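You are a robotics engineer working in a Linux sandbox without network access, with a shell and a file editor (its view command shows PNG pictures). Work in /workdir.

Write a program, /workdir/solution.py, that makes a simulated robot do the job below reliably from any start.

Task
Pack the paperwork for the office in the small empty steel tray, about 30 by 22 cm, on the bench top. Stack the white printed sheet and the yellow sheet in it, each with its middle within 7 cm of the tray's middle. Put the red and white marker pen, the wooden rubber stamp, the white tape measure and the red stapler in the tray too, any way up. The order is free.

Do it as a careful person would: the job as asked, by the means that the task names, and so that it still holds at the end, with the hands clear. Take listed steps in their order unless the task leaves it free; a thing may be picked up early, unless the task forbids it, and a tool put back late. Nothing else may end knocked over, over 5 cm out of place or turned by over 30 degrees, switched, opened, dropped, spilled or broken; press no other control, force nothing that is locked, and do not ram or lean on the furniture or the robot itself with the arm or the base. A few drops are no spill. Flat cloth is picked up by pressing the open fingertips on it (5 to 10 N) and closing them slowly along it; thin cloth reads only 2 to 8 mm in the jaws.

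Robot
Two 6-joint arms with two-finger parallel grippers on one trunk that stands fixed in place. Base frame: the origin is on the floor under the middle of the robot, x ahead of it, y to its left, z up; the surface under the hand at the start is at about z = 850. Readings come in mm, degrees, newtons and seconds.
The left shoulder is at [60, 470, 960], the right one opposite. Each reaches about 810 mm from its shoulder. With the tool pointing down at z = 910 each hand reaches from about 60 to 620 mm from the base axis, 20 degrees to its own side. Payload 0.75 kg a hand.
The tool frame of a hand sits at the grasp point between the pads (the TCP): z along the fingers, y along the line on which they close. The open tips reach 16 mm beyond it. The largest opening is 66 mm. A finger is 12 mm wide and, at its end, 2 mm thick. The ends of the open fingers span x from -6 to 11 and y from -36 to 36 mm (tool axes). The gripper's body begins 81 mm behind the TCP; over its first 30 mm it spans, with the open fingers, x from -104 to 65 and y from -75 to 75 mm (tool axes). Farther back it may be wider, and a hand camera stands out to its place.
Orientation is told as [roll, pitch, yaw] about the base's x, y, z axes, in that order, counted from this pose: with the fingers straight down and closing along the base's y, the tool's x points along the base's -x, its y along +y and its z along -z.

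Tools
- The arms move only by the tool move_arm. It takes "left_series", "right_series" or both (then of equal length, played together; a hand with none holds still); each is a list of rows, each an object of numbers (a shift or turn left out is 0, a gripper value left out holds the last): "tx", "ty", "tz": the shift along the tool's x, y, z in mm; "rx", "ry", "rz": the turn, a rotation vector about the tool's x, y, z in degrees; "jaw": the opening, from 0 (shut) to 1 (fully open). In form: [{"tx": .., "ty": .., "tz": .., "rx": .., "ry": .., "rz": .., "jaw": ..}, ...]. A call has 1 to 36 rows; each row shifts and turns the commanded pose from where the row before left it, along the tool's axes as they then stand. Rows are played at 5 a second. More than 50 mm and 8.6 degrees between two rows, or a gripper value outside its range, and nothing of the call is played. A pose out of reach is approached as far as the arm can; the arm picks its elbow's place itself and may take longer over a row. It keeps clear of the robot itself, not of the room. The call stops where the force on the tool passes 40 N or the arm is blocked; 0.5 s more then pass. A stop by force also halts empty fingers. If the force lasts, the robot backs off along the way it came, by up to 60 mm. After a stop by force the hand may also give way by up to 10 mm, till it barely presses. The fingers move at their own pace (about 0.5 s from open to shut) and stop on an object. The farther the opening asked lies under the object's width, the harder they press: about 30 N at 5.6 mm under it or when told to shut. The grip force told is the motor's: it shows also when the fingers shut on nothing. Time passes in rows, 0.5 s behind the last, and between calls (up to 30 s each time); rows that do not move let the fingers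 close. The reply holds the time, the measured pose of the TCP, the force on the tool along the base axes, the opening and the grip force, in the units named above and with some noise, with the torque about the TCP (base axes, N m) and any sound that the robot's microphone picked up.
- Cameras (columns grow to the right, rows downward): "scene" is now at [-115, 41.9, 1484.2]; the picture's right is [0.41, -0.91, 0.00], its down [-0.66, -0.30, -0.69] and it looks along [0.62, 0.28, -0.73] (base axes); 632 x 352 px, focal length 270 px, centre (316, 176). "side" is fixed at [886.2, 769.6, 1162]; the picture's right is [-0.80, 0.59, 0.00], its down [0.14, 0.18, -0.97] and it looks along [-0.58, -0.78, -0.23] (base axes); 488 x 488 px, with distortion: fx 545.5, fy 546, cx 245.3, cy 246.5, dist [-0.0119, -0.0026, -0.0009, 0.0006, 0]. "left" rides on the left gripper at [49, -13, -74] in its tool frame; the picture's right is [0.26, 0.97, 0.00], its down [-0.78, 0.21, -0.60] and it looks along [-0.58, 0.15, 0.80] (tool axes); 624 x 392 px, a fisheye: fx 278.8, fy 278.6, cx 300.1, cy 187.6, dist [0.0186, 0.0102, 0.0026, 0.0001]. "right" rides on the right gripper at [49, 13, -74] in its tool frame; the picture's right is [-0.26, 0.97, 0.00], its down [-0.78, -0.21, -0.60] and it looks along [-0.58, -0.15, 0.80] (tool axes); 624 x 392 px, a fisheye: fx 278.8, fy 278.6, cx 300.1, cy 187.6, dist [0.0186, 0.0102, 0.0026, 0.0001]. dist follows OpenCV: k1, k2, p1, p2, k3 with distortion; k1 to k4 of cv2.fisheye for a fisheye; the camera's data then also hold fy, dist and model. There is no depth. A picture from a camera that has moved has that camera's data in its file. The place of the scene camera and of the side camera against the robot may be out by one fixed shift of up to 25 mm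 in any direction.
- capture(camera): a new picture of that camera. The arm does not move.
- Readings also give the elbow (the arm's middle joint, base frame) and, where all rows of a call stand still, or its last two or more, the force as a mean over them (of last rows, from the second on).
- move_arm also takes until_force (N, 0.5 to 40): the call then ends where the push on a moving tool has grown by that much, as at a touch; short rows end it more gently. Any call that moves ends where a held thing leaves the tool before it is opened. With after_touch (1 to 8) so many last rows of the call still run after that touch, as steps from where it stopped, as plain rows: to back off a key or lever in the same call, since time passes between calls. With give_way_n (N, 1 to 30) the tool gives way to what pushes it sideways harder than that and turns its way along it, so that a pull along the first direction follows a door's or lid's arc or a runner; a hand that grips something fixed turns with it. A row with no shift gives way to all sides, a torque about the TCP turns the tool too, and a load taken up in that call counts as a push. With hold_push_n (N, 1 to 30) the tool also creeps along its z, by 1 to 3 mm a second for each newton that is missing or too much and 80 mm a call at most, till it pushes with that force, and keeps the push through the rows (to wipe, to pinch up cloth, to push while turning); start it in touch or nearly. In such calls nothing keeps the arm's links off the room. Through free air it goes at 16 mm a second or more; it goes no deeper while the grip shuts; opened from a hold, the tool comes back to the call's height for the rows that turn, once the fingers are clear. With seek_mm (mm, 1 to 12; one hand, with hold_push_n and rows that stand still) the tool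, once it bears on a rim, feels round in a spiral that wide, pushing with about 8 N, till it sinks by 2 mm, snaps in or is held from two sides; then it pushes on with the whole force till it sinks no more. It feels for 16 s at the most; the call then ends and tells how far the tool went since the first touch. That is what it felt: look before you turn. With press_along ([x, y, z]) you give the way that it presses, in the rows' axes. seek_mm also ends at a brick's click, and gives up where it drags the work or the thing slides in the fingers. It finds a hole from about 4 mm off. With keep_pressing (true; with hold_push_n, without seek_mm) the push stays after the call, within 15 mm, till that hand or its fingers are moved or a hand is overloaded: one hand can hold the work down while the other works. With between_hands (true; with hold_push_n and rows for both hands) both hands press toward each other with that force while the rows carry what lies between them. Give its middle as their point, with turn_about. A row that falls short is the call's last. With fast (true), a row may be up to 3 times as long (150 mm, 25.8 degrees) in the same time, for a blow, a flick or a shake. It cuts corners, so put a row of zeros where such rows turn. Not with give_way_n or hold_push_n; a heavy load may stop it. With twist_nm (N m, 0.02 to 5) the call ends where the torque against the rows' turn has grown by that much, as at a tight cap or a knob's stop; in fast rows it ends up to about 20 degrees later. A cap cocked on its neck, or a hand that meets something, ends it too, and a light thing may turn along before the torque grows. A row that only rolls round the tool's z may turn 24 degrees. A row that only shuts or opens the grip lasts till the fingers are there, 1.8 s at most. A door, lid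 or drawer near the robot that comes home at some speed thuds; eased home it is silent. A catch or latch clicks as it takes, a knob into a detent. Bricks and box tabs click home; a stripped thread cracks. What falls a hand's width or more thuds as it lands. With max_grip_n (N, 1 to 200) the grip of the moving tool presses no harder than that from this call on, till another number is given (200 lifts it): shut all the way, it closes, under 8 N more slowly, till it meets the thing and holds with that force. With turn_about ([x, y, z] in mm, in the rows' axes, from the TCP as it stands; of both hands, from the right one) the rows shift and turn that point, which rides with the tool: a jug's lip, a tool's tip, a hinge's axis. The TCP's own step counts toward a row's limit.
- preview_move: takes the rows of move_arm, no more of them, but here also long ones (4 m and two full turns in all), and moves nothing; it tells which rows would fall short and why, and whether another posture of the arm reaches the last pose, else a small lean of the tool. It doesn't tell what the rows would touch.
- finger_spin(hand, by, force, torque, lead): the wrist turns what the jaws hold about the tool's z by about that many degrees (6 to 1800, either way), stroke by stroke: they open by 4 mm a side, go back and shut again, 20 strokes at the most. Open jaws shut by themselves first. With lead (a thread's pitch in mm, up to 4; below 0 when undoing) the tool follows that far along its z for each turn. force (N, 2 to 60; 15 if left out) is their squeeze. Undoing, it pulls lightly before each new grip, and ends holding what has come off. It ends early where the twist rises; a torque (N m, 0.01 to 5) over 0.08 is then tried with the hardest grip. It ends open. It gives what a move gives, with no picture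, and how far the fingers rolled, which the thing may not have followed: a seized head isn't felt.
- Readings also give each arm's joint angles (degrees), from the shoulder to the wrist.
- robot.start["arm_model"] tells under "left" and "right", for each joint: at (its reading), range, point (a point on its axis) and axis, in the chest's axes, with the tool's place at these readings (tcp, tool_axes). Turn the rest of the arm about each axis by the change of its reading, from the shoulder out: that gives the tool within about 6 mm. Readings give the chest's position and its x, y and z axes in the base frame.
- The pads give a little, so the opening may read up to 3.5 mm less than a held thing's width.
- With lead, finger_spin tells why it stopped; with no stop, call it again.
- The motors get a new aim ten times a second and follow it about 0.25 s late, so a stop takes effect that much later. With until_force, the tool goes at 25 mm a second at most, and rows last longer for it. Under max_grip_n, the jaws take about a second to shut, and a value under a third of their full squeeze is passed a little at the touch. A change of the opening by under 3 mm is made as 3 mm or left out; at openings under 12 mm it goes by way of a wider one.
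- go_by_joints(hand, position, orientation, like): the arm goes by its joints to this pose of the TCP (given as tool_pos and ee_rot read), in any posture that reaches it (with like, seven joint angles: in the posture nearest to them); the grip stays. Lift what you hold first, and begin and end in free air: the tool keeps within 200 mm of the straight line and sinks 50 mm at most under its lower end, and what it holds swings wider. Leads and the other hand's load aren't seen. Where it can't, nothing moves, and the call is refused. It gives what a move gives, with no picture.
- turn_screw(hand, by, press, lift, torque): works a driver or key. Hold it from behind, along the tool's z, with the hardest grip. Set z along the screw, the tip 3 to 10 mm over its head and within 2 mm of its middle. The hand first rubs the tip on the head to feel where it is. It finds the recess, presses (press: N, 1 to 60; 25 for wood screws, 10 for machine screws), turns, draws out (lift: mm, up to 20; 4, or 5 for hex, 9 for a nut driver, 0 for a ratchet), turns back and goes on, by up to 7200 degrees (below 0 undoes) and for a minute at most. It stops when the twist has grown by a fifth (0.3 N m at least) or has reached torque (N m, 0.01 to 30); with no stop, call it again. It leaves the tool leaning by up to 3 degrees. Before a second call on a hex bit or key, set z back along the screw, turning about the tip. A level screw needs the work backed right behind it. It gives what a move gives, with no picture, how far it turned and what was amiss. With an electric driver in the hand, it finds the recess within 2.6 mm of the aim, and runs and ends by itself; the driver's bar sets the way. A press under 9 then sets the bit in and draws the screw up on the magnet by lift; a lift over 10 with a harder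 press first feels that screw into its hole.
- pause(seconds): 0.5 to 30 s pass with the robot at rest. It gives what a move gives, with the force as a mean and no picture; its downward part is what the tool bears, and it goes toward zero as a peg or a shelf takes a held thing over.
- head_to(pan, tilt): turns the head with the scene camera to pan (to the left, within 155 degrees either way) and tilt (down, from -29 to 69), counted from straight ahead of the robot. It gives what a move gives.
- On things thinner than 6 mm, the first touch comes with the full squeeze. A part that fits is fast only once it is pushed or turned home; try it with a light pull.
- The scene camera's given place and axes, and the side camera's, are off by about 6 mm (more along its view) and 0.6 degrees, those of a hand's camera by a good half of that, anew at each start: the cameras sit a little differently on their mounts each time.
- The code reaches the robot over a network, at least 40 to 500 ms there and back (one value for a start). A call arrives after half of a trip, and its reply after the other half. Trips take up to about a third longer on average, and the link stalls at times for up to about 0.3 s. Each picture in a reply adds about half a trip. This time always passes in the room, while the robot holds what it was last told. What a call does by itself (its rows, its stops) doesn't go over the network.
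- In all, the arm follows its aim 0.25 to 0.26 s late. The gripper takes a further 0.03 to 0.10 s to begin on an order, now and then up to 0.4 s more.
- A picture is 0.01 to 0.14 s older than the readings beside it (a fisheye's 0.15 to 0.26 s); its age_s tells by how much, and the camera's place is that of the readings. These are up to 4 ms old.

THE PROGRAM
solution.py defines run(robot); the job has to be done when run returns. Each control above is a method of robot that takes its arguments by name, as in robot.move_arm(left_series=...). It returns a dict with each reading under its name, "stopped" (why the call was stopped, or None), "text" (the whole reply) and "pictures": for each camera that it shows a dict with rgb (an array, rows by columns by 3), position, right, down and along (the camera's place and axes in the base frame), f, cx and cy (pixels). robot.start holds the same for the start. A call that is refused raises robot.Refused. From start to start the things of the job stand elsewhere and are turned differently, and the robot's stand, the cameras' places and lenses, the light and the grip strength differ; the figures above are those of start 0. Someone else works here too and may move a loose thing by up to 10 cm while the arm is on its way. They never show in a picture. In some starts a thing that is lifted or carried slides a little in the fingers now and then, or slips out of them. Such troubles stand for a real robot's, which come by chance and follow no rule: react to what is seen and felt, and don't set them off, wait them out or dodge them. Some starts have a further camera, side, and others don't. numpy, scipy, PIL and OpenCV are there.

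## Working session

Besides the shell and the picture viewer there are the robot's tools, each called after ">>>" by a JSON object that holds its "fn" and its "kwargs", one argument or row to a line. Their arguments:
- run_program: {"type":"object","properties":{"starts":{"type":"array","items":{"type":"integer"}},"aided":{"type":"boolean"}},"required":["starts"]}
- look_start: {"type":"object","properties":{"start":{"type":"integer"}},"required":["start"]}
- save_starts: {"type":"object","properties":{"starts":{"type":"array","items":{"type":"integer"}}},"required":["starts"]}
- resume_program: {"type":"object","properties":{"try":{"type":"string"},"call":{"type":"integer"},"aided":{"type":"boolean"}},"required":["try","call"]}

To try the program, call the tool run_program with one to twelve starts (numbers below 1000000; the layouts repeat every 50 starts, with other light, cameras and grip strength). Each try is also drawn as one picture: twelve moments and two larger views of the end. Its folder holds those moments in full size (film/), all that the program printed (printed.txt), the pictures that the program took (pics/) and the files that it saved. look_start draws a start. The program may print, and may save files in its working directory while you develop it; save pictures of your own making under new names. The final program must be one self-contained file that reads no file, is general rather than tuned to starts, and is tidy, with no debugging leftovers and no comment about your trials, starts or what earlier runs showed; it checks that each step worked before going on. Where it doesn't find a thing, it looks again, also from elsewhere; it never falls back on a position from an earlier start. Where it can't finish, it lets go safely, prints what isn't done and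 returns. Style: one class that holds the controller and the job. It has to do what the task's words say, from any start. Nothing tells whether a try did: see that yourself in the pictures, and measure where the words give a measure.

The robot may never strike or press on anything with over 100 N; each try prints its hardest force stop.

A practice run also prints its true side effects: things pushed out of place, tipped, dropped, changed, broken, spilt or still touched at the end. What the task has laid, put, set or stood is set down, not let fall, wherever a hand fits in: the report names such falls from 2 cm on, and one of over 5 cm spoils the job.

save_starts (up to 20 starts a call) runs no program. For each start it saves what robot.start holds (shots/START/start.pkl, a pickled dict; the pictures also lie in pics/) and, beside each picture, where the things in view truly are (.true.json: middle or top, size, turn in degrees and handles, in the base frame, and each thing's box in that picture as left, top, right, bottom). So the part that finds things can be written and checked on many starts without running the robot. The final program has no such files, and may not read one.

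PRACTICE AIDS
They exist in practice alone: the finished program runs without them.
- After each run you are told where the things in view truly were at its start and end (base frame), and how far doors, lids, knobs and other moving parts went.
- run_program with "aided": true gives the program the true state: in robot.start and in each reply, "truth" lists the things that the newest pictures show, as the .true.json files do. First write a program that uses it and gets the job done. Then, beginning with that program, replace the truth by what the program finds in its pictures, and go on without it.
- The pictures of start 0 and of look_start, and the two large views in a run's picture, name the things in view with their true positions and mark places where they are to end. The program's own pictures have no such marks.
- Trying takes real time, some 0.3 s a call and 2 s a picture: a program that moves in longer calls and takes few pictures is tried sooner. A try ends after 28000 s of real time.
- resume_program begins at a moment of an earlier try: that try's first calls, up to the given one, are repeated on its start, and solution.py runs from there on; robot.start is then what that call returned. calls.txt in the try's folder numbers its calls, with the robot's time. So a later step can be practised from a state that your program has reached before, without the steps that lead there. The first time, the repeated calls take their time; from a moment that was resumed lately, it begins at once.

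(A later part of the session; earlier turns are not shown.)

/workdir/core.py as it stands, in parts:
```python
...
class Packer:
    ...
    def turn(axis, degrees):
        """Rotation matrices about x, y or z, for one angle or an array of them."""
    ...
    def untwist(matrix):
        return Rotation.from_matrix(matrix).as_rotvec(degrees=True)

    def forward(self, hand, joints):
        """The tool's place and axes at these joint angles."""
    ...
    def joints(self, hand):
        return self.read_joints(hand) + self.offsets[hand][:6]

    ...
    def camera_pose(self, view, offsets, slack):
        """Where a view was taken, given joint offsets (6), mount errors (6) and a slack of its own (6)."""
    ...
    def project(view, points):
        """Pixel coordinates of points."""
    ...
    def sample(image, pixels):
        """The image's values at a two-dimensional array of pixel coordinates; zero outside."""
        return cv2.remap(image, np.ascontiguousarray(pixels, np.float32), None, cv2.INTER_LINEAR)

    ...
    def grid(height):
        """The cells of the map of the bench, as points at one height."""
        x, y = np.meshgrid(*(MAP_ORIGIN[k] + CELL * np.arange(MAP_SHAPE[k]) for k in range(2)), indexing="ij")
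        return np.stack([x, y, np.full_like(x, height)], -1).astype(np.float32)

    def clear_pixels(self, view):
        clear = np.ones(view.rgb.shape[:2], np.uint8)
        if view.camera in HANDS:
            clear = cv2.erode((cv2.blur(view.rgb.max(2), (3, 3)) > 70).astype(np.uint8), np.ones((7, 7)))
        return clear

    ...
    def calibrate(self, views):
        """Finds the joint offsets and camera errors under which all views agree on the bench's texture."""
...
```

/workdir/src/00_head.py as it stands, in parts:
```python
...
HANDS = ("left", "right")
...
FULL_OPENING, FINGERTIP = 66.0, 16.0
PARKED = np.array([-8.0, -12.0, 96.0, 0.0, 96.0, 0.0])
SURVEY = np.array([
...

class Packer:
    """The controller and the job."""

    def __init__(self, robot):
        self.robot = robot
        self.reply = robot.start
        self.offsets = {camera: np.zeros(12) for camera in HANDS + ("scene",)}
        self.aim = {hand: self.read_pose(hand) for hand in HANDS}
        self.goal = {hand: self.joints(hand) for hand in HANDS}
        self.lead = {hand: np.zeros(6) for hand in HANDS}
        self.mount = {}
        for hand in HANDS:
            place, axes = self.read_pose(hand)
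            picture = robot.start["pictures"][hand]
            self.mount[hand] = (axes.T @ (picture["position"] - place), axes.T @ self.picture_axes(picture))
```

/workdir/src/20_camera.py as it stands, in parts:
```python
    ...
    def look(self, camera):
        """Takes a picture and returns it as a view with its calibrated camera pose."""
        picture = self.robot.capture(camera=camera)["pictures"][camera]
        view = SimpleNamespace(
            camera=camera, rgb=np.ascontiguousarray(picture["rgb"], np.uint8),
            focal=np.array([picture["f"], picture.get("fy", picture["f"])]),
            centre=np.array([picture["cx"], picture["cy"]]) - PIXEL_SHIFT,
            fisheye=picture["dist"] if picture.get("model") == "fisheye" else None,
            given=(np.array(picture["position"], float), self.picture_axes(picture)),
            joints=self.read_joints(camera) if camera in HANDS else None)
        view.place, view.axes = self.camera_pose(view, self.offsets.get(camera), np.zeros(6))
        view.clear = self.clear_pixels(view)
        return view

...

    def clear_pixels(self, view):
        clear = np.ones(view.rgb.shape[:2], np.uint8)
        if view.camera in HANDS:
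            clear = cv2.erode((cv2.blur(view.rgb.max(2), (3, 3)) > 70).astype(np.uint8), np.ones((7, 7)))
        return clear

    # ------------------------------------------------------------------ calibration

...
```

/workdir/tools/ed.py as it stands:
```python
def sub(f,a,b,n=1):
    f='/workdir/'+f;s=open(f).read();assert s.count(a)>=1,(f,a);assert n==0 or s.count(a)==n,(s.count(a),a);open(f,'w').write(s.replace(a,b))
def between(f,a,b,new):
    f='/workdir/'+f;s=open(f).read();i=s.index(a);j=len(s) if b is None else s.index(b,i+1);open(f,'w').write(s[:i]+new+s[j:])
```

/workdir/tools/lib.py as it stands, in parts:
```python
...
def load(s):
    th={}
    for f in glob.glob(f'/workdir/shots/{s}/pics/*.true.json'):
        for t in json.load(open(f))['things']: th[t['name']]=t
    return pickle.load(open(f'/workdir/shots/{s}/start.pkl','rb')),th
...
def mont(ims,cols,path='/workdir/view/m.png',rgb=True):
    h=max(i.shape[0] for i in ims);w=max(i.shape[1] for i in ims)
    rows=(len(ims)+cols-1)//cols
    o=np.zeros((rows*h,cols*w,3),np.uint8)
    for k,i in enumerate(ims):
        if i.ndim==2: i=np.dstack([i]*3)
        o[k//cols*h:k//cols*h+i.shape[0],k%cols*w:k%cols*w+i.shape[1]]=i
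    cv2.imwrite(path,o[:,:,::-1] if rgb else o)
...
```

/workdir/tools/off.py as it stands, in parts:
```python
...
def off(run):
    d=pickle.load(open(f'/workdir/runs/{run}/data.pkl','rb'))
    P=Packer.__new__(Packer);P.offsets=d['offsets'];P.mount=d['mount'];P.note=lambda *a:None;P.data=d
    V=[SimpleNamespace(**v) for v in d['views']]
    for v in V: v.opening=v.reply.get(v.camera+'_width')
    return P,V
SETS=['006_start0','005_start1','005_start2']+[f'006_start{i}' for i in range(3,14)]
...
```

View /workdir/view/m.png

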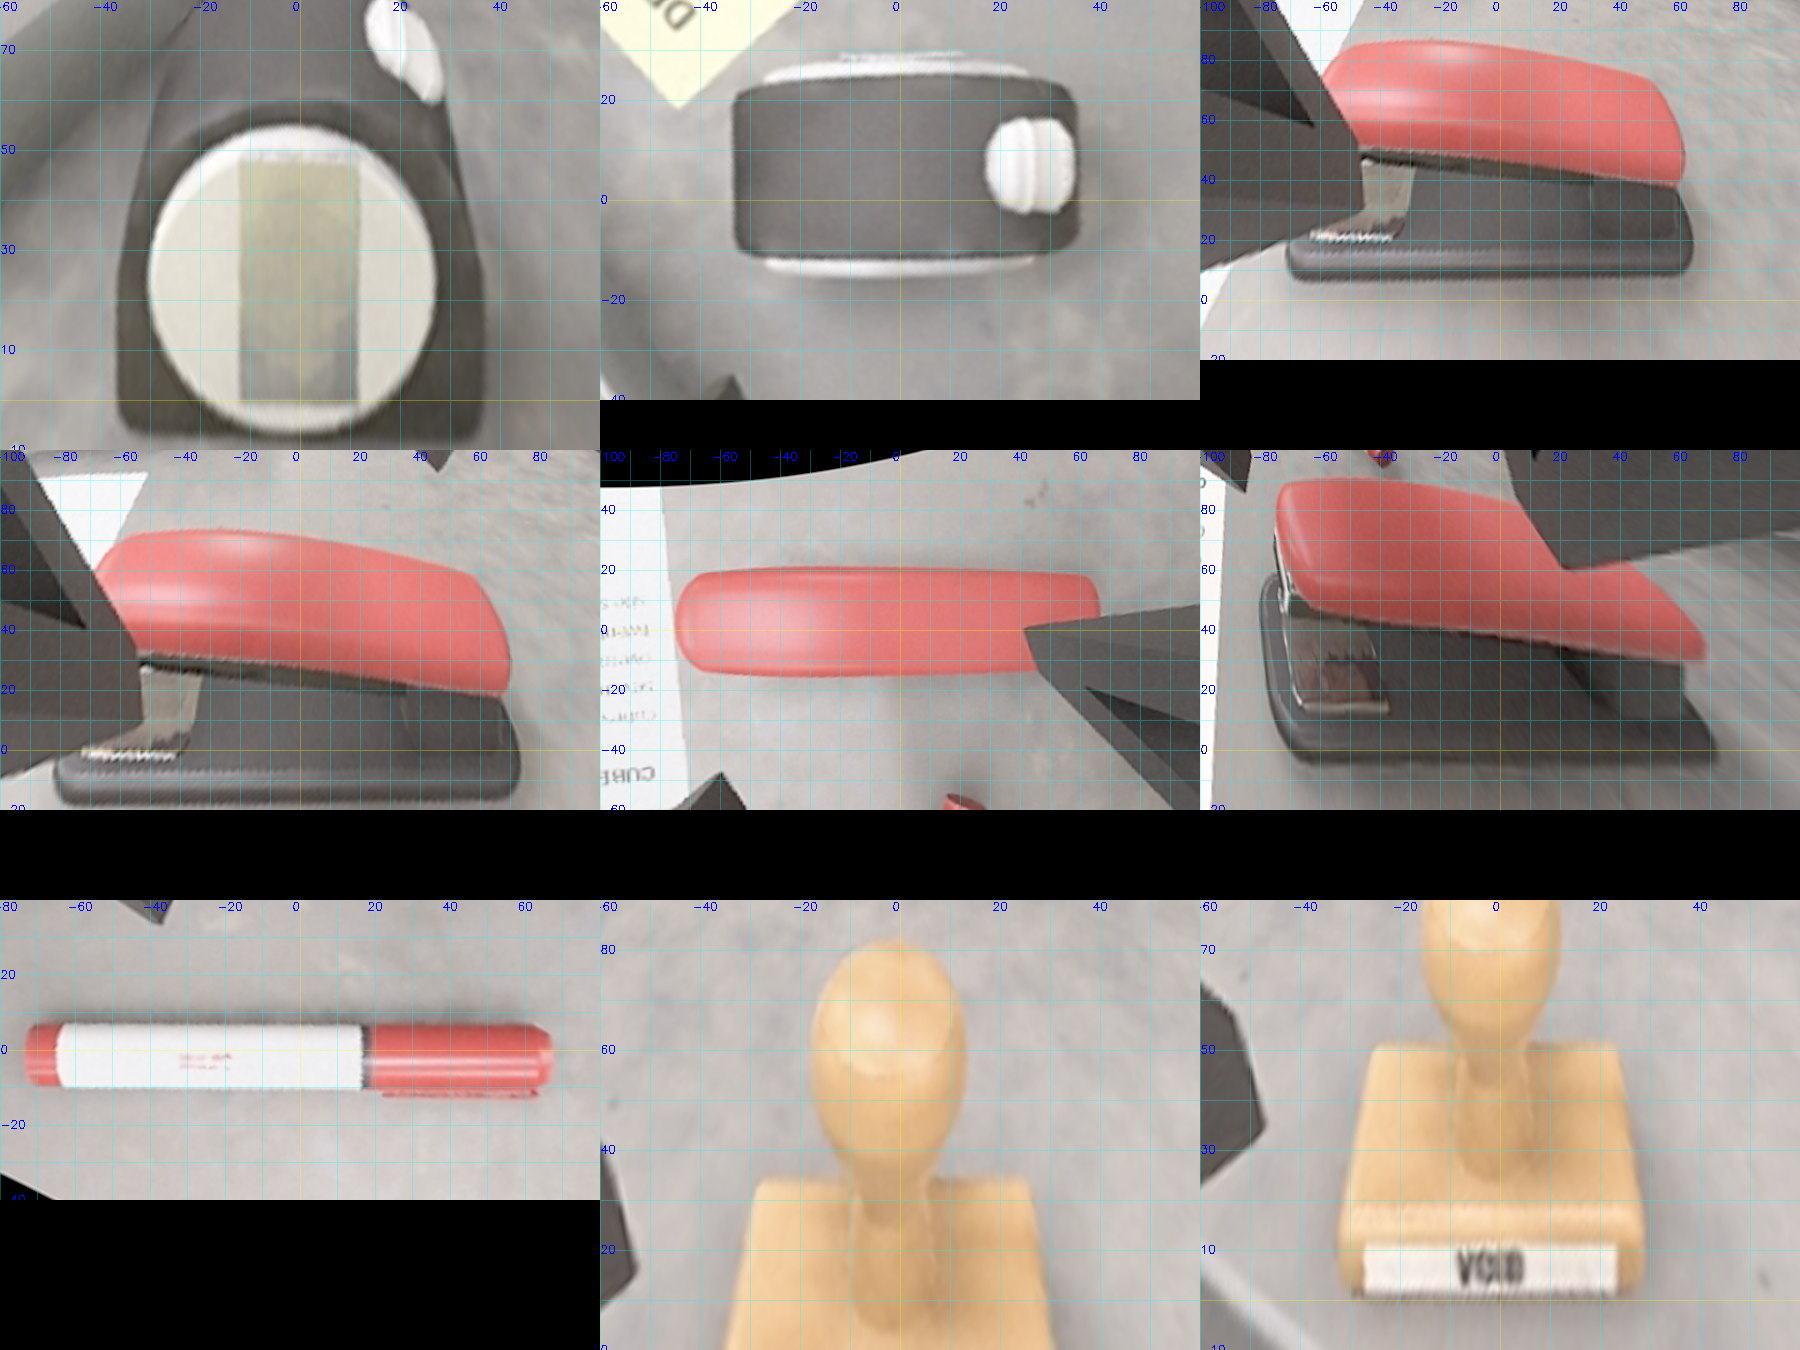

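View /workdir/view/m2.png

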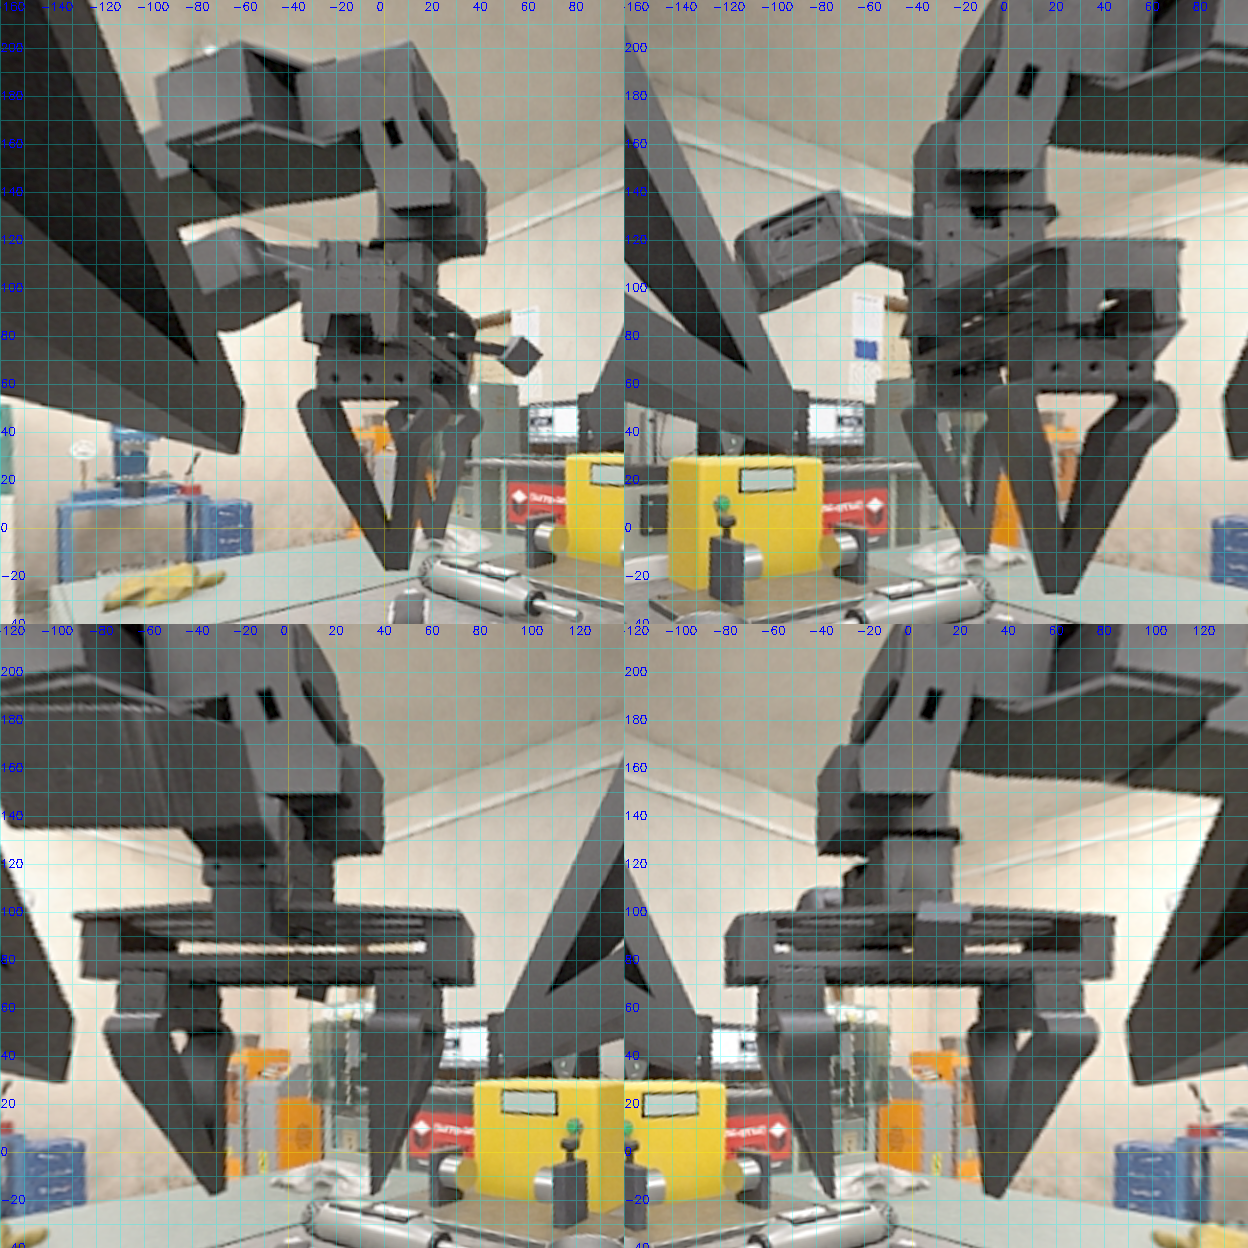

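```bash
cd /workdir && cat > /tmp/a.py <<'E'
import sys; sys.path.insert(0,'tools')
from off import *
P,V=off('007_start3');V=V[:50]
np.set_printoptions(precision=2)
print(P.offsets)
old=[(v.place.copy(),v.axes.copy()) for v in V]
for v in V: v.clear=P.clear_pixels(v)
P.note=print
P.calibrate(V)
for v,(p,R) in zip(V,old):
    if v.index>20 or v.index%5==0:
        p0,R0=P.camera_pose(v,P.offsets[v.camera],np.zeros(6))
        print(v.index,v.camera[0],v.joints.round(0) if v.joints is not None else '',(v.place-p).round(1),P.untwist(v.axes@R.T).round(2),'slack',(v.place-p0).round(1),P.untwist(v.axes@R0.T).round(2))
E
python3 /tmp/a.py
```

```text
{'left': array([ 0.06, -0.22, -0.09, -1.19,  2.2 ,  0.9 ,  1.51,  0.61,  0.78, -0.16, -0.38, -0.32]), 'right': array([-0.22, -0.29, -0.05,  1.82,  0.36, -1.68, -2.43,  1.69,  2.45, -0.33,  0.18,  0.11]), 'scene': array([  0.  ,   0.  ,   0.  ,   0.  ,   0.  ,   0.  ,  14.84,  11.12, -10.39,   0.22,   0.27,  -0.62])}
calibrated 6520 0.30997284047034707 {'left': array([-0.09, -0.01, -0.05, -1.17,  1.96,  0.77,  1.76,  0.66, -1.63, -0.18, -0.35, -0.3 ]), 'right': array([-0.19,  0.04, -0.23,  1.8 ,  0.2 , -1.71, -2.51,  2.02,  0.3 , -0.29,  0.18,  0.11]), 'scene': array([  0.  ,   0.  ,   0.  ,   0.  ,   0.  ,   0.  ,  14.33,  10.29, -10.71,   0.21,   0.27,  -0.64])} [0.52 0.4  0.44 0.06 0.07 0.09]
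0 s  [0.4 0.5 0.8] [-0.01  0.    0.01] slack [-0. -0.  0.] [-0.01 -0.    0.  ]
5 l [ 32.  18.  60. -17.  93. -86.] [1.4 1.1 0.4] [-0.04  0.06  0.01] slack [-0.3  0.1 -0.5] [-0.16  0.05  0.22]
10 l [ 45.  35.  43.  10.  71. 155.] [1.3 0.4 0.3] [0.02 0.03 0.02] slack [ 0.1  1.  -0.4] [-0.02 -0.05 -0.01]
15 r [ 32.  19.  59. -18.  93. -85.] [1.3 0.3 0.5] [-0.02  0.    0.03] slack [ 0.1 -0.1  0.3] [-0.01 -0.   -0.08]
20 r [ 45.  34.  45.  10.  71. 155.] [1.  0.4 0.3] [ 0.01 -0.02  0.03] slack [ 0.2 -0.8  0.8] [-0.01 -0.03 -0.03]
21 l [ 16.  41.  42.   2. 113.   0.] [0.2 0.4 0.1] [ 0.01  0.06 -0.07] slack [-0.2 -0.7 -0.1] [ 0.03  0.04 -0.09]
22 l [   5.   38.   53.   20.  102. -113.] [ 2.4  3.9 -0.9] [-0.01 -0.05  0.13] slack [ 0.5  1.  -0. ] [ 0.06 -0.01  0.  ]
23 l [  1.  16.  87.  24.  75. -79.] [-0.1  3.2 -0.8] [ 0.03 -0.02  0.14] slack [-0.3  0.2 -0.3] [ 0.02  0.03 -0.  ]
24 l [  3.   0. 108.  24.  56. -19.] [-0.8  1.5  0.1] [ 0.08 -0.04  0.15] slack [ 0.2 -0.2  0.2] [-0.   -0.02  0.01]
25 l [ 29.   1. 105. -17.  60.  34.] [-1.2 -0.2 -0.6] [ 0.03  0.08 -0.03] slack [-0.1 -0.4 -0.5] [-0.03  0.02 -0.01]
26 l [ 35.  12.  90. -20.  75. 100.] [ 0.3 -2.2 -0.8] [-0.03  0.11 -0.06] slack [ 0.2 -0.9 -0.4] [-0.06 -0.02 -0.02]
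27 l [ 35.  30.  64. -20.  94. 156.] [ 2.1 -1.4 -1. ] [-0.04  0.11 -0.04] slack [ 0.1 -0.2 -0.3] [-0.02 -0.02 -0.  ]
28 r [ 27.  39.  50.  16.  88. 104.] [1.  1.2 0.2] [0.04 0.03 0.06] slack [-0.   0.1  0.2] [0.01 0.05 0.06]
29 r [ 51.  41.  50. -26.  88. 130.] [-0.6  3.3 -0.5] [0.09 0.06 0.14] slack [-0.5  0.9  0.3] [0.08 0.07 0.01]
30 r [ 49.  34.  61. -27.  82.  35.] [-0.9  1.2 -0.6] [-0.03  0.04  0.11] slack [0. 0. 0.] [-0. -0.  0.]
31 r [36. 19. 85. -7. 56. -7.] [-0.2  0.4 -0.3] [-0.02  0.02  0.08] slack [ 0.1  0.3 -0. ] [ 0.03 -0.    0.02]
32 r [ 27.  21.  81.  14.  57. -86.] [ 0.8 -1.2 -0.7] [-0.1   0.   -0.01] slack [-0.1 -0.2 -0.3] [-0.02  0.02 -0.01]
33 r [  22.   45.   41.   24.   91. -129.] [ 1.9 -0.9 -0.9] [-0.06 -0.06 -0.01] slack [-0.  -0.1  0. ] [-0.01 -0.02  0.02]
34 r [14. 35. 58. 14. 97. 61.] [ 0.8  0.9 -0.5] [-0.    0.06  0.07] slack [-0.2  0.1 -0.4] [-0.02  0.05  0.07]
35 r [ 10.  14.  94.  19.  62. -56.] [ 0.5 -1.1 -0.1] [-0.09  0.01  0.04] slack [ 0.1  0.  -0. ] [-0.01 -0.01  0.03]
36 r [   8.   27.   73.   21.   80. -116.] [ 2.  -1.3 -0.9] [-0.08 -0.06  0.01] slack [ 0.3  0.  -0.4] [ 0.   -0.04  0.02]
37 r [  6.  47.  42.  30. 107. 162.] [ 3.  -0.3 -1.3] [-0.03 -0.06 -0.08] slack [ 0.5 -0.1 -0.3] [-0.03 -0.02 -0.02]
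38 r [ 37.  46.  42. -21. 110.  76.] [-0.   2.8 -0.9] [0.05 0.05 0.1 ] slack [-0.2  0.6 -0. ] [0.03 0.03 0.01]
39 r [ 38.  16.  90. -24.  70.  59.] [-0.3  2.4 -0.1] [0.06 0.03 0.12] slack [0.1 0.7 0.1] [ 0.05 -0.01  0.01]
40 r [ 31.   4. 107. -20.  49.  -6.] [-0.4  0.4 -0.1] [-0.02  0.07  0.11] slack [-0.1  0.1 -0.3] [0.02 0.03 0.02]
41 r [ 26.  -6. 111.  -3.  93.  -3.] [1.4 0.7 1.1] [-0.02  0.09  0.1 ] slack [ 0.4  0.  -0.1] [0.   0.05 0.05]
42 r [-16.  10. 114.  27. 104.  -2.] [ 0.9 -1.4 -0.1] [-0.05  0.12  0.04] slack [-0.7 -0.1 -0.6] [-0.03  0.07  0.04]
43 r [  1.  25.  92.  17. 118.  15.] [ 1.6 -0.5 -0.3] [-0.04  0.06  0.04] slack [-0.5 -0.4 -0.3] [-0.03  0.02  0.04]
44 r [ 15.  24.  86.  10. 119.  59.] [ 1.9  1.  -0.1] [0.   0.04 0.03] slack [-0.3 -0.3  0.1] [-0.01  0.02  0.04]
45 r [ 36.  19.  90.  -6. 115.  59.] [ 1.5  2.2 -0.5] [0.04 0.04 0.04] slack [ 0.3 -0.1 -0.3] [0.02 0.01 0.01]
46 r [ 54.   3. 107. -19. 102.  58.] [ 0.4  2.9 -0. ] [0.07 0.05 0.12] slack [ 0.4  0.4 -0.3] [ 0.06 -0.    0.05]
47 r [ 67. -23. 130. -28.  86.  54.] [-0.9  2.4  0.9] [0.11 0.07 0.09] slack [ 0.   0.6 -0. ] [ 0.12  0.02 -0.02]
48 r [ 62. -49. 144. -29.  73.   5.] [-1.1  0.9  1.8] [0.11 0.06 0.02] slack [-0.4  0.5  0.2] [ 0.17  0.04 -0.09]
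49 r [ -5. -38. 138.  19.  72. -85.] [ 0.3 -2.1  1.3] [-0.15  0.06  0.03] slack [-0.4 -0.5 -0.1] [-0.08  0.04  0.04]
```

```bash
cd /workdir && python3 -c "
import sys; sys.path.insert(0,'tools')
from off import *
for s in range(20):
    st,th=load(s)
    print(s,[(th[n]['tilt'],th[n]['size'],th[n]['foot_top_z']) for n in ('tape measure',)],[th[n]['tilt'] for n in ('stapler','marker pen','rubber stamp')])
np.set_printoptions(precision=2)
A=[]
for r in SETS:
    P,V=off(r);A+=[P.offsets['left'],P.offsets['right']]
print(np.mean(A,0));print(np.std(A,0))
"
```

```text
0 [(1, [72.0, 32.0, 67.0], [850.0, 917.0])] [0, 0, 0]
1 [(1, [72.0, 32.0, 67.0], [850.0, 917.0])] [0, 0, 0]
2 [(1, [72.0, 32.0, 67.0], [850.0, 917.0])] [0, 0, 0]
3 [(1, [72.0, 32.0, 67.0], [850.0, 917.0])] [0, 0, 0]
4 [(1, [72.0, 32.0, 67.0], [850.0, 917.0])] [0, 0, 0]
5 [(1, [72.0, 32.0, 67.0], [850.0, 917.0])] [0, 0, 0]
6 [(1, [72.0, 32.0, 67.0], [850.0, 917.0])] [0, 0, 0]
7 [(1, [72.0, 32.0, 67.0], [850.0, 917.0])] [0, 0, 0]
8 [(1, [72.0, 32.0, 67.0], [850.0, 917.0])] [0, 0, 0]
9 [(1, [72.0, 32.0, 67.0], [850.0, 917.0])] [0, 0, 0]
10 [(1, [72.0, 32.0, 67.0], [850.0, 917.0])] [0, 0, 0]
11 [(1, [72.0, 32.0, 67.0], [850.0, 917.0])] [0, 0, 0]
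12 [(1, [72.0, 32.0, 67.0], [850.0, 917.0])] [0, 0, 0]
13 [(1, [72.0, 32.0, 67.0], [850.0, 917.0])] [0, 0, 0]
14 [(1, [72.0, 32.0, 67.0], [850.0, 917.0])] [0, 0, 0]
15 [(1, [72.0, 32.0, 67.0], [850.0, 917.0])] [0, 0, 0]
16 [(1, [72.0, 32.0, 67.0], [850.0, 917.0])] [0, 0, 0]
17 [(1, [72.0, 32.0, 67.0], [850.0, 917.0])] [0, 0, 0]
18 [(1, [72.0, 32.0, 67.0], [850.0, 917.0])] [0, 0, 0]
19 [(1, [72.0, 32.0, 67.0], [850.0, 917.0])] [0, 0, 0]
[-0.14 -0.1  -0.02  0.25  0.51 -0.29 -0.1   0.44  0.64 -0.02 -0.08 -0.05]
[1.03 0.23 0.26 2.82 1.48 2.36 1.97 2.07 2.49 0.24 0.23 0.17]
```

```bash
cd /workdir
cat > /tmp/a.py <<'E'
import sys; sys.path.insert(0,'tools')
from off import *
np.set_printoptions(precision=2)
S={}
for r in SETS:
    P,V=off(r);T=V[20].truth
    def at(n,p):
        t=T[n];c=np.array(t['centre']);c[2]=850;return c+np.array(p,float)@P.turn('z',t.get('yaw',0)).T
    pts=dict(red=at('stapler',[[0,0,50],[-30,0,55],[30,0,44]]),cap=at('marker pen',[[43,0,9]]),barrel=at('marker pen',[[0,0,9],[-40,0,9]]),wood=at('rubber stamp',[[0,0,62],[20,0,14],[-20,0,14]]),
      yellow=at('delivery note',[[50,60,0],[-50,60,0],[0,80,0]]),white=at('cube test sheet',[[50,60,0],[-50,60,0],[0,40,0]]),dark=at('tape measure',[[-8,0,62]]),tray=at('sample tray',[[0,0,0],[60,30,0],[-60,-30,0]]))
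    for v in V[:21]:
        v.clear=P.clear_pixels(v)
        g=P.grid(850)[50:280:4,::4];px=P.project(v,g);ok=P.sample(v.clear,px)>0;c=P.sample(v.rgb,px)[ok].astype(float)
        ref=np.median(c,0)
        L=np.log((v.rgb+8.)/(ref+8)).astype(np.float32)
        F=np.dstack([L.mean(2),L[...,0]-L[...,1],L[...,1]-L[...,2]])
        S.setdefault(('ref',v.camera=='scene'),[]).append(ref)
        S.setdefault(('bench',v.camera=='scene'),[]).extend(P.sample(F,px)[ok][::20])
        fm=np.ones(v.clear.shape,np.uint8) if v.camera=='scene' else np.max([P.clear_pixels(u) for u in V[:21] if u.camera==v.camera],0)
        for k,p in pts.items():
            if v.camera!='scene' and np.linalg.norm((p[0]-v.place)[:2])>260: continue
            px=P.project(v,p[None]);ok=P.sample(fm if k=='dark' else v.clear,px)>0
            S.setdefault((k,v.camera=='scene'),[]).extend(P.sample(F,px)[ok])
for k,a in sorted(S.items()):
    a=np.array(a);print(k,len(a),*[np.percentile(a[:,i],[2,10,50,90,98]) for i in range(3)])
E
python3 /tmp/a.py
```

```text
('barrel', False) 140 [0.14 0.25 0.35 0.46 0.54] [-0.11 -0.08 -0.04 -0.02 -0.01] [-0.07 -0.06 -0.03 -0.    0.01]
('barrel', True) 28 [0.39 0.42 0.54 0.64 0.65] [-0.08 -0.07 -0.04 -0.02 -0.  ] [-0.1  -0.08 -0.05 -0.01  0.01]
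('bench', False) 61178 [-0.62 -0.28 -0.    0.32  0.47] [-0.07 -0.04 -0.01  0.01  0.24] [-0.07 -0.03 -0.    0.03  0.12]
('bench', True) 6622 [-0.98 -0.32 -0.    0.4   0.57] [-0.08 -0.04 -0.01  0.02  0.23] [-0.08 -0.03 -0.    0.04  0.14]
('cap', False) 66 [-0.71 -0.59 -0.41 -0.09  0.03] [0.42 0.56 0.89 0.99 1.02] [-0.04 -0.03  0.    0.03  0.07]
('cap', True) 14 [-0.36 -0.32 -0.22  0.06  0.09] [0.52 0.59 0.8  0.92 0.95] [-0.05 -0.03 -0.01  0.02  0.03]
('dark', False) 47 [-0.73 -0.66 -0.52 -0.42 -0.34] [-0.02 -0.01  0.01  0.03  0.04] [-0.03 -0.02 -0.01  0.02  0.03]
('dark', True) 14 [-0.46 -0.44 -0.4  -0.37 -0.34] [-0.01 -0.    0.01  0.03  0.03] [-0.04 -0.03 -0.01  0.01  0.02]
('red', False) 144 [-0.56 -0.49 -0.29 -0.1   0.07] [0.4  0.53 0.76 0.91 0.96] [-0.04 -0.03  0.    0.03  0.04]
('red', True) 42 [-0.27 -0.24 -0.19 -0.1  -0.08] [0.72 0.76 0.85 0.91 0.92] [-0.02 -0.01  0.    0.02  0.02]
('ref', False) 280 [131.58 145.   168.5  196.   212.84] [130.   141.9  162.   186.   201.84] [124.58 132.   155.   179.1  197.78]
('ref', True) 14 [123.46 139.   148.   160.8  179.76] [113.68 128.8  144.5  156.9  167.88] [105.68 119.6  139.   150.   155.22]
('tray', False) 281 [-0.01  0.08  0.21  0.34  0.4 ] [-0.09 -0.05 -0.01  0.    0.01] [-0.07 -0.03 -0.01  0.01  0.02]
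('tray', True) 42 [0.09 0.12 0.16 0.2  0.22] [-0.02 -0.02 -0.    0.01  0.02] [-0.02 -0.01  0.    0.01  0.02]
('white', False) 194 [0.02 0.25 0.4  0.52 0.58] [-0.13 -0.08 -0.04 -0.02  0.  ] [-0.09 -0.08 -0.04 -0.    0.01]
('white', True) 42 [0.39 0.43 0.53 0.63 0.64] [-0.08 -0.07 -0.04 -0.02 -0.01] [-0.11 -0.08 -0.05 -0.01  0.01]
('wood', False) 181 [-0.82 -0.24 -0.03  0.18  0.25] [0.03 0.15 0.22 0.25 0.29] [0.15 0.21 0.32 0.39 0.41]
('wood', True) 42 [-0.21 -0.12  0.05  0.26  0.34] [0.09 0.17 0.23 0.26 0.28] [0.22 0.26 0.35 0.4  0.42]
('yellow', False) 177 [0.24 0.28 0.36 0.45 0.47] [-0.09 -0.07 -0.03  0.01  0.03] [-0.08 -0.04  0.09  0.18  0.21]
('yellow', True) 42 [0.39 0.41 0.48 0.55 0.57] [-0.08 -0.07 -0.04 -0.02 -0.  ] [-0.11 -0.01  0.1   0.16  0.2 ]
```

```bash
cd /workdir && python3 - <<'E'
import sys; sys.path.insert(0,'tools')
from ed import *
sub('src/00_head.py','''

class Packer:''','''
# The things, built of parts: colour, the axes in which the part is round, its middle, its half sizes, its pitch.
TRAY_HALF, TRAY_RIM, TRAY_FLOOR = np.array([150.0, 110.0]), 45.0, 3.0
PARTS = {
    "tray": [("edge", "", (149, 0, 44), (1.5, 102, 1), 0), ("edge", "", (-149, 0, 44), (1.5, 102, 1), 0),
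             ("edge", "", (0, 109, 44), (142, 1.5, 1), 0), ("edge", "", (0, -109, 44), (142, 1.5, 1), 0)],
    "sheet": [("white", "", (0, 0, 0), (105, 74, 0), 0)],
    "stapler": [("red", "", (0, 0, 47), (69, 17, 9), 6), ("dark", "", (0, 0, 5), (74, 18, 5), 0)],
    "tape measure": [("dark", "xz", (0, 0, 32), (35, 15, 33), 0), ("dark", "", (0, 0, 15), (35, 15, 16), 0),
                     ("white", "xz", (0, 17, 31), (28, 1, 28), 0), ("white", "xz", (0, -17, 31), (28, 1, 28), 0),
                     ("white", "xyz", (23, 0, 59), (10, 8, 4), 40)],
    "stamp": [("wood", "", (0, 0, 10), (31, 16, 10), 0), ("wood", "xy", (0, 0, 36), (8, 8, 16), 0),
              ("wood", "xyz", (0, 0, 61), (15.5, 15.5, 17), 0)],
    "marker": [("red", "yz", (44, 0, 9), (23.5, 9, 9), 0), ("red", "yz", (-64, 0, 9), (3.5, 8, 8), 0),
               ("white", "yz", (-21, 0, 9), (39.5, 8.5, 8.5), 0)]}
# The ways a thing can lie, as roll and pitch.
ATTITUDES = {
    "tray": [(0, 0)], "sheet": [(0, 0)], "marker": [(0, 0)], "stamp": [(0, 0), (90, 0)],
    "stapler": [(0, 0), (90, 0), (-90, 0)], "tape measure": [(0, 0), (90, 0)]}


class Packer:''')
sub('src/00_head.py','''PARKED = ''','''FINGER = np.array([(-3, 0, 16), (9, 0, 16), (-3, 3, 16), (9, 3, 16), (-37, 0, -48), (35, 0, -48), (-37, 24, -48),
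                   (35, 24, -48), (-37, 0, -58), (35, 0, -58), (-37, 24, -58), (35, 24, -58)], float)
PARKED = ''')
between('src/20_camera.py','    def clear_pixels','    # ------------------------------------------------------------------ calibration','''    def clear_pixels(self, view, opening):
        """The pixels that show neither the fingers nor the black corners of a fisheye picture."""
        clear = np.ones(view.rgb.shape[:2], np.uint8)
        if view.camera in HANDS:
            rows, columns = np.indices(clear.shape)
            clear *= np.hypot(columns - view.centre[0], rows - view.centre[1]) < 1.1 * view.focal[0]
            place, axes = self.forward(view.camera, view.joints + self.offsets[view.camera][:6])
            finger = np.r_[FINGER, FINGER[-4:] - (0, 0, 35)] + (0, opening / 2, 0)
            for side, first in product((1, -1), (0, 4, 8)):
                corners = finger[first:first + 8] * (1, side, 1)
                outline = self.project(view, place + ((corners + corners[:, None]) / 2).reshape(-1, 3) @ axes.T)
                cv2.fillConvexPoly(clear, cv2.convexHull(outline.astype(np.int32)), 0)
        return cv2.erode(clear, np.ones((15, 15)))

''')
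sub('src/20_camera.py','self.clear_pixels(view)','self.clear_pixels(view, self.reply.get(camera + "_width"))')
sub('tools/off.py',"v.opening=v.reply.get(v.camera+'_width')","v.clear=P.clear_pixels(v,v.reply.get(v.camera+'_width'))")
E
python3 -c "
import sys; sys.path.insert(0,'tools')
from off import *
ims=[]
for r,ii in (('007_start3',(-1,-2,14)),('006_start4',(3,14)),('006_start7',(3,14)),('006_start9',(3,14))):
    P,V=off(r)
    for i in ii:
        im=V[i].rgb.copy();im[V[i].clear==0,1]//=2;im[V[i].clear==0,2]=120;ims.append(cv2.resize(im,None,fx=.7,fy=.7))
mont(ims,3)
"
```

```text
(no output)
```

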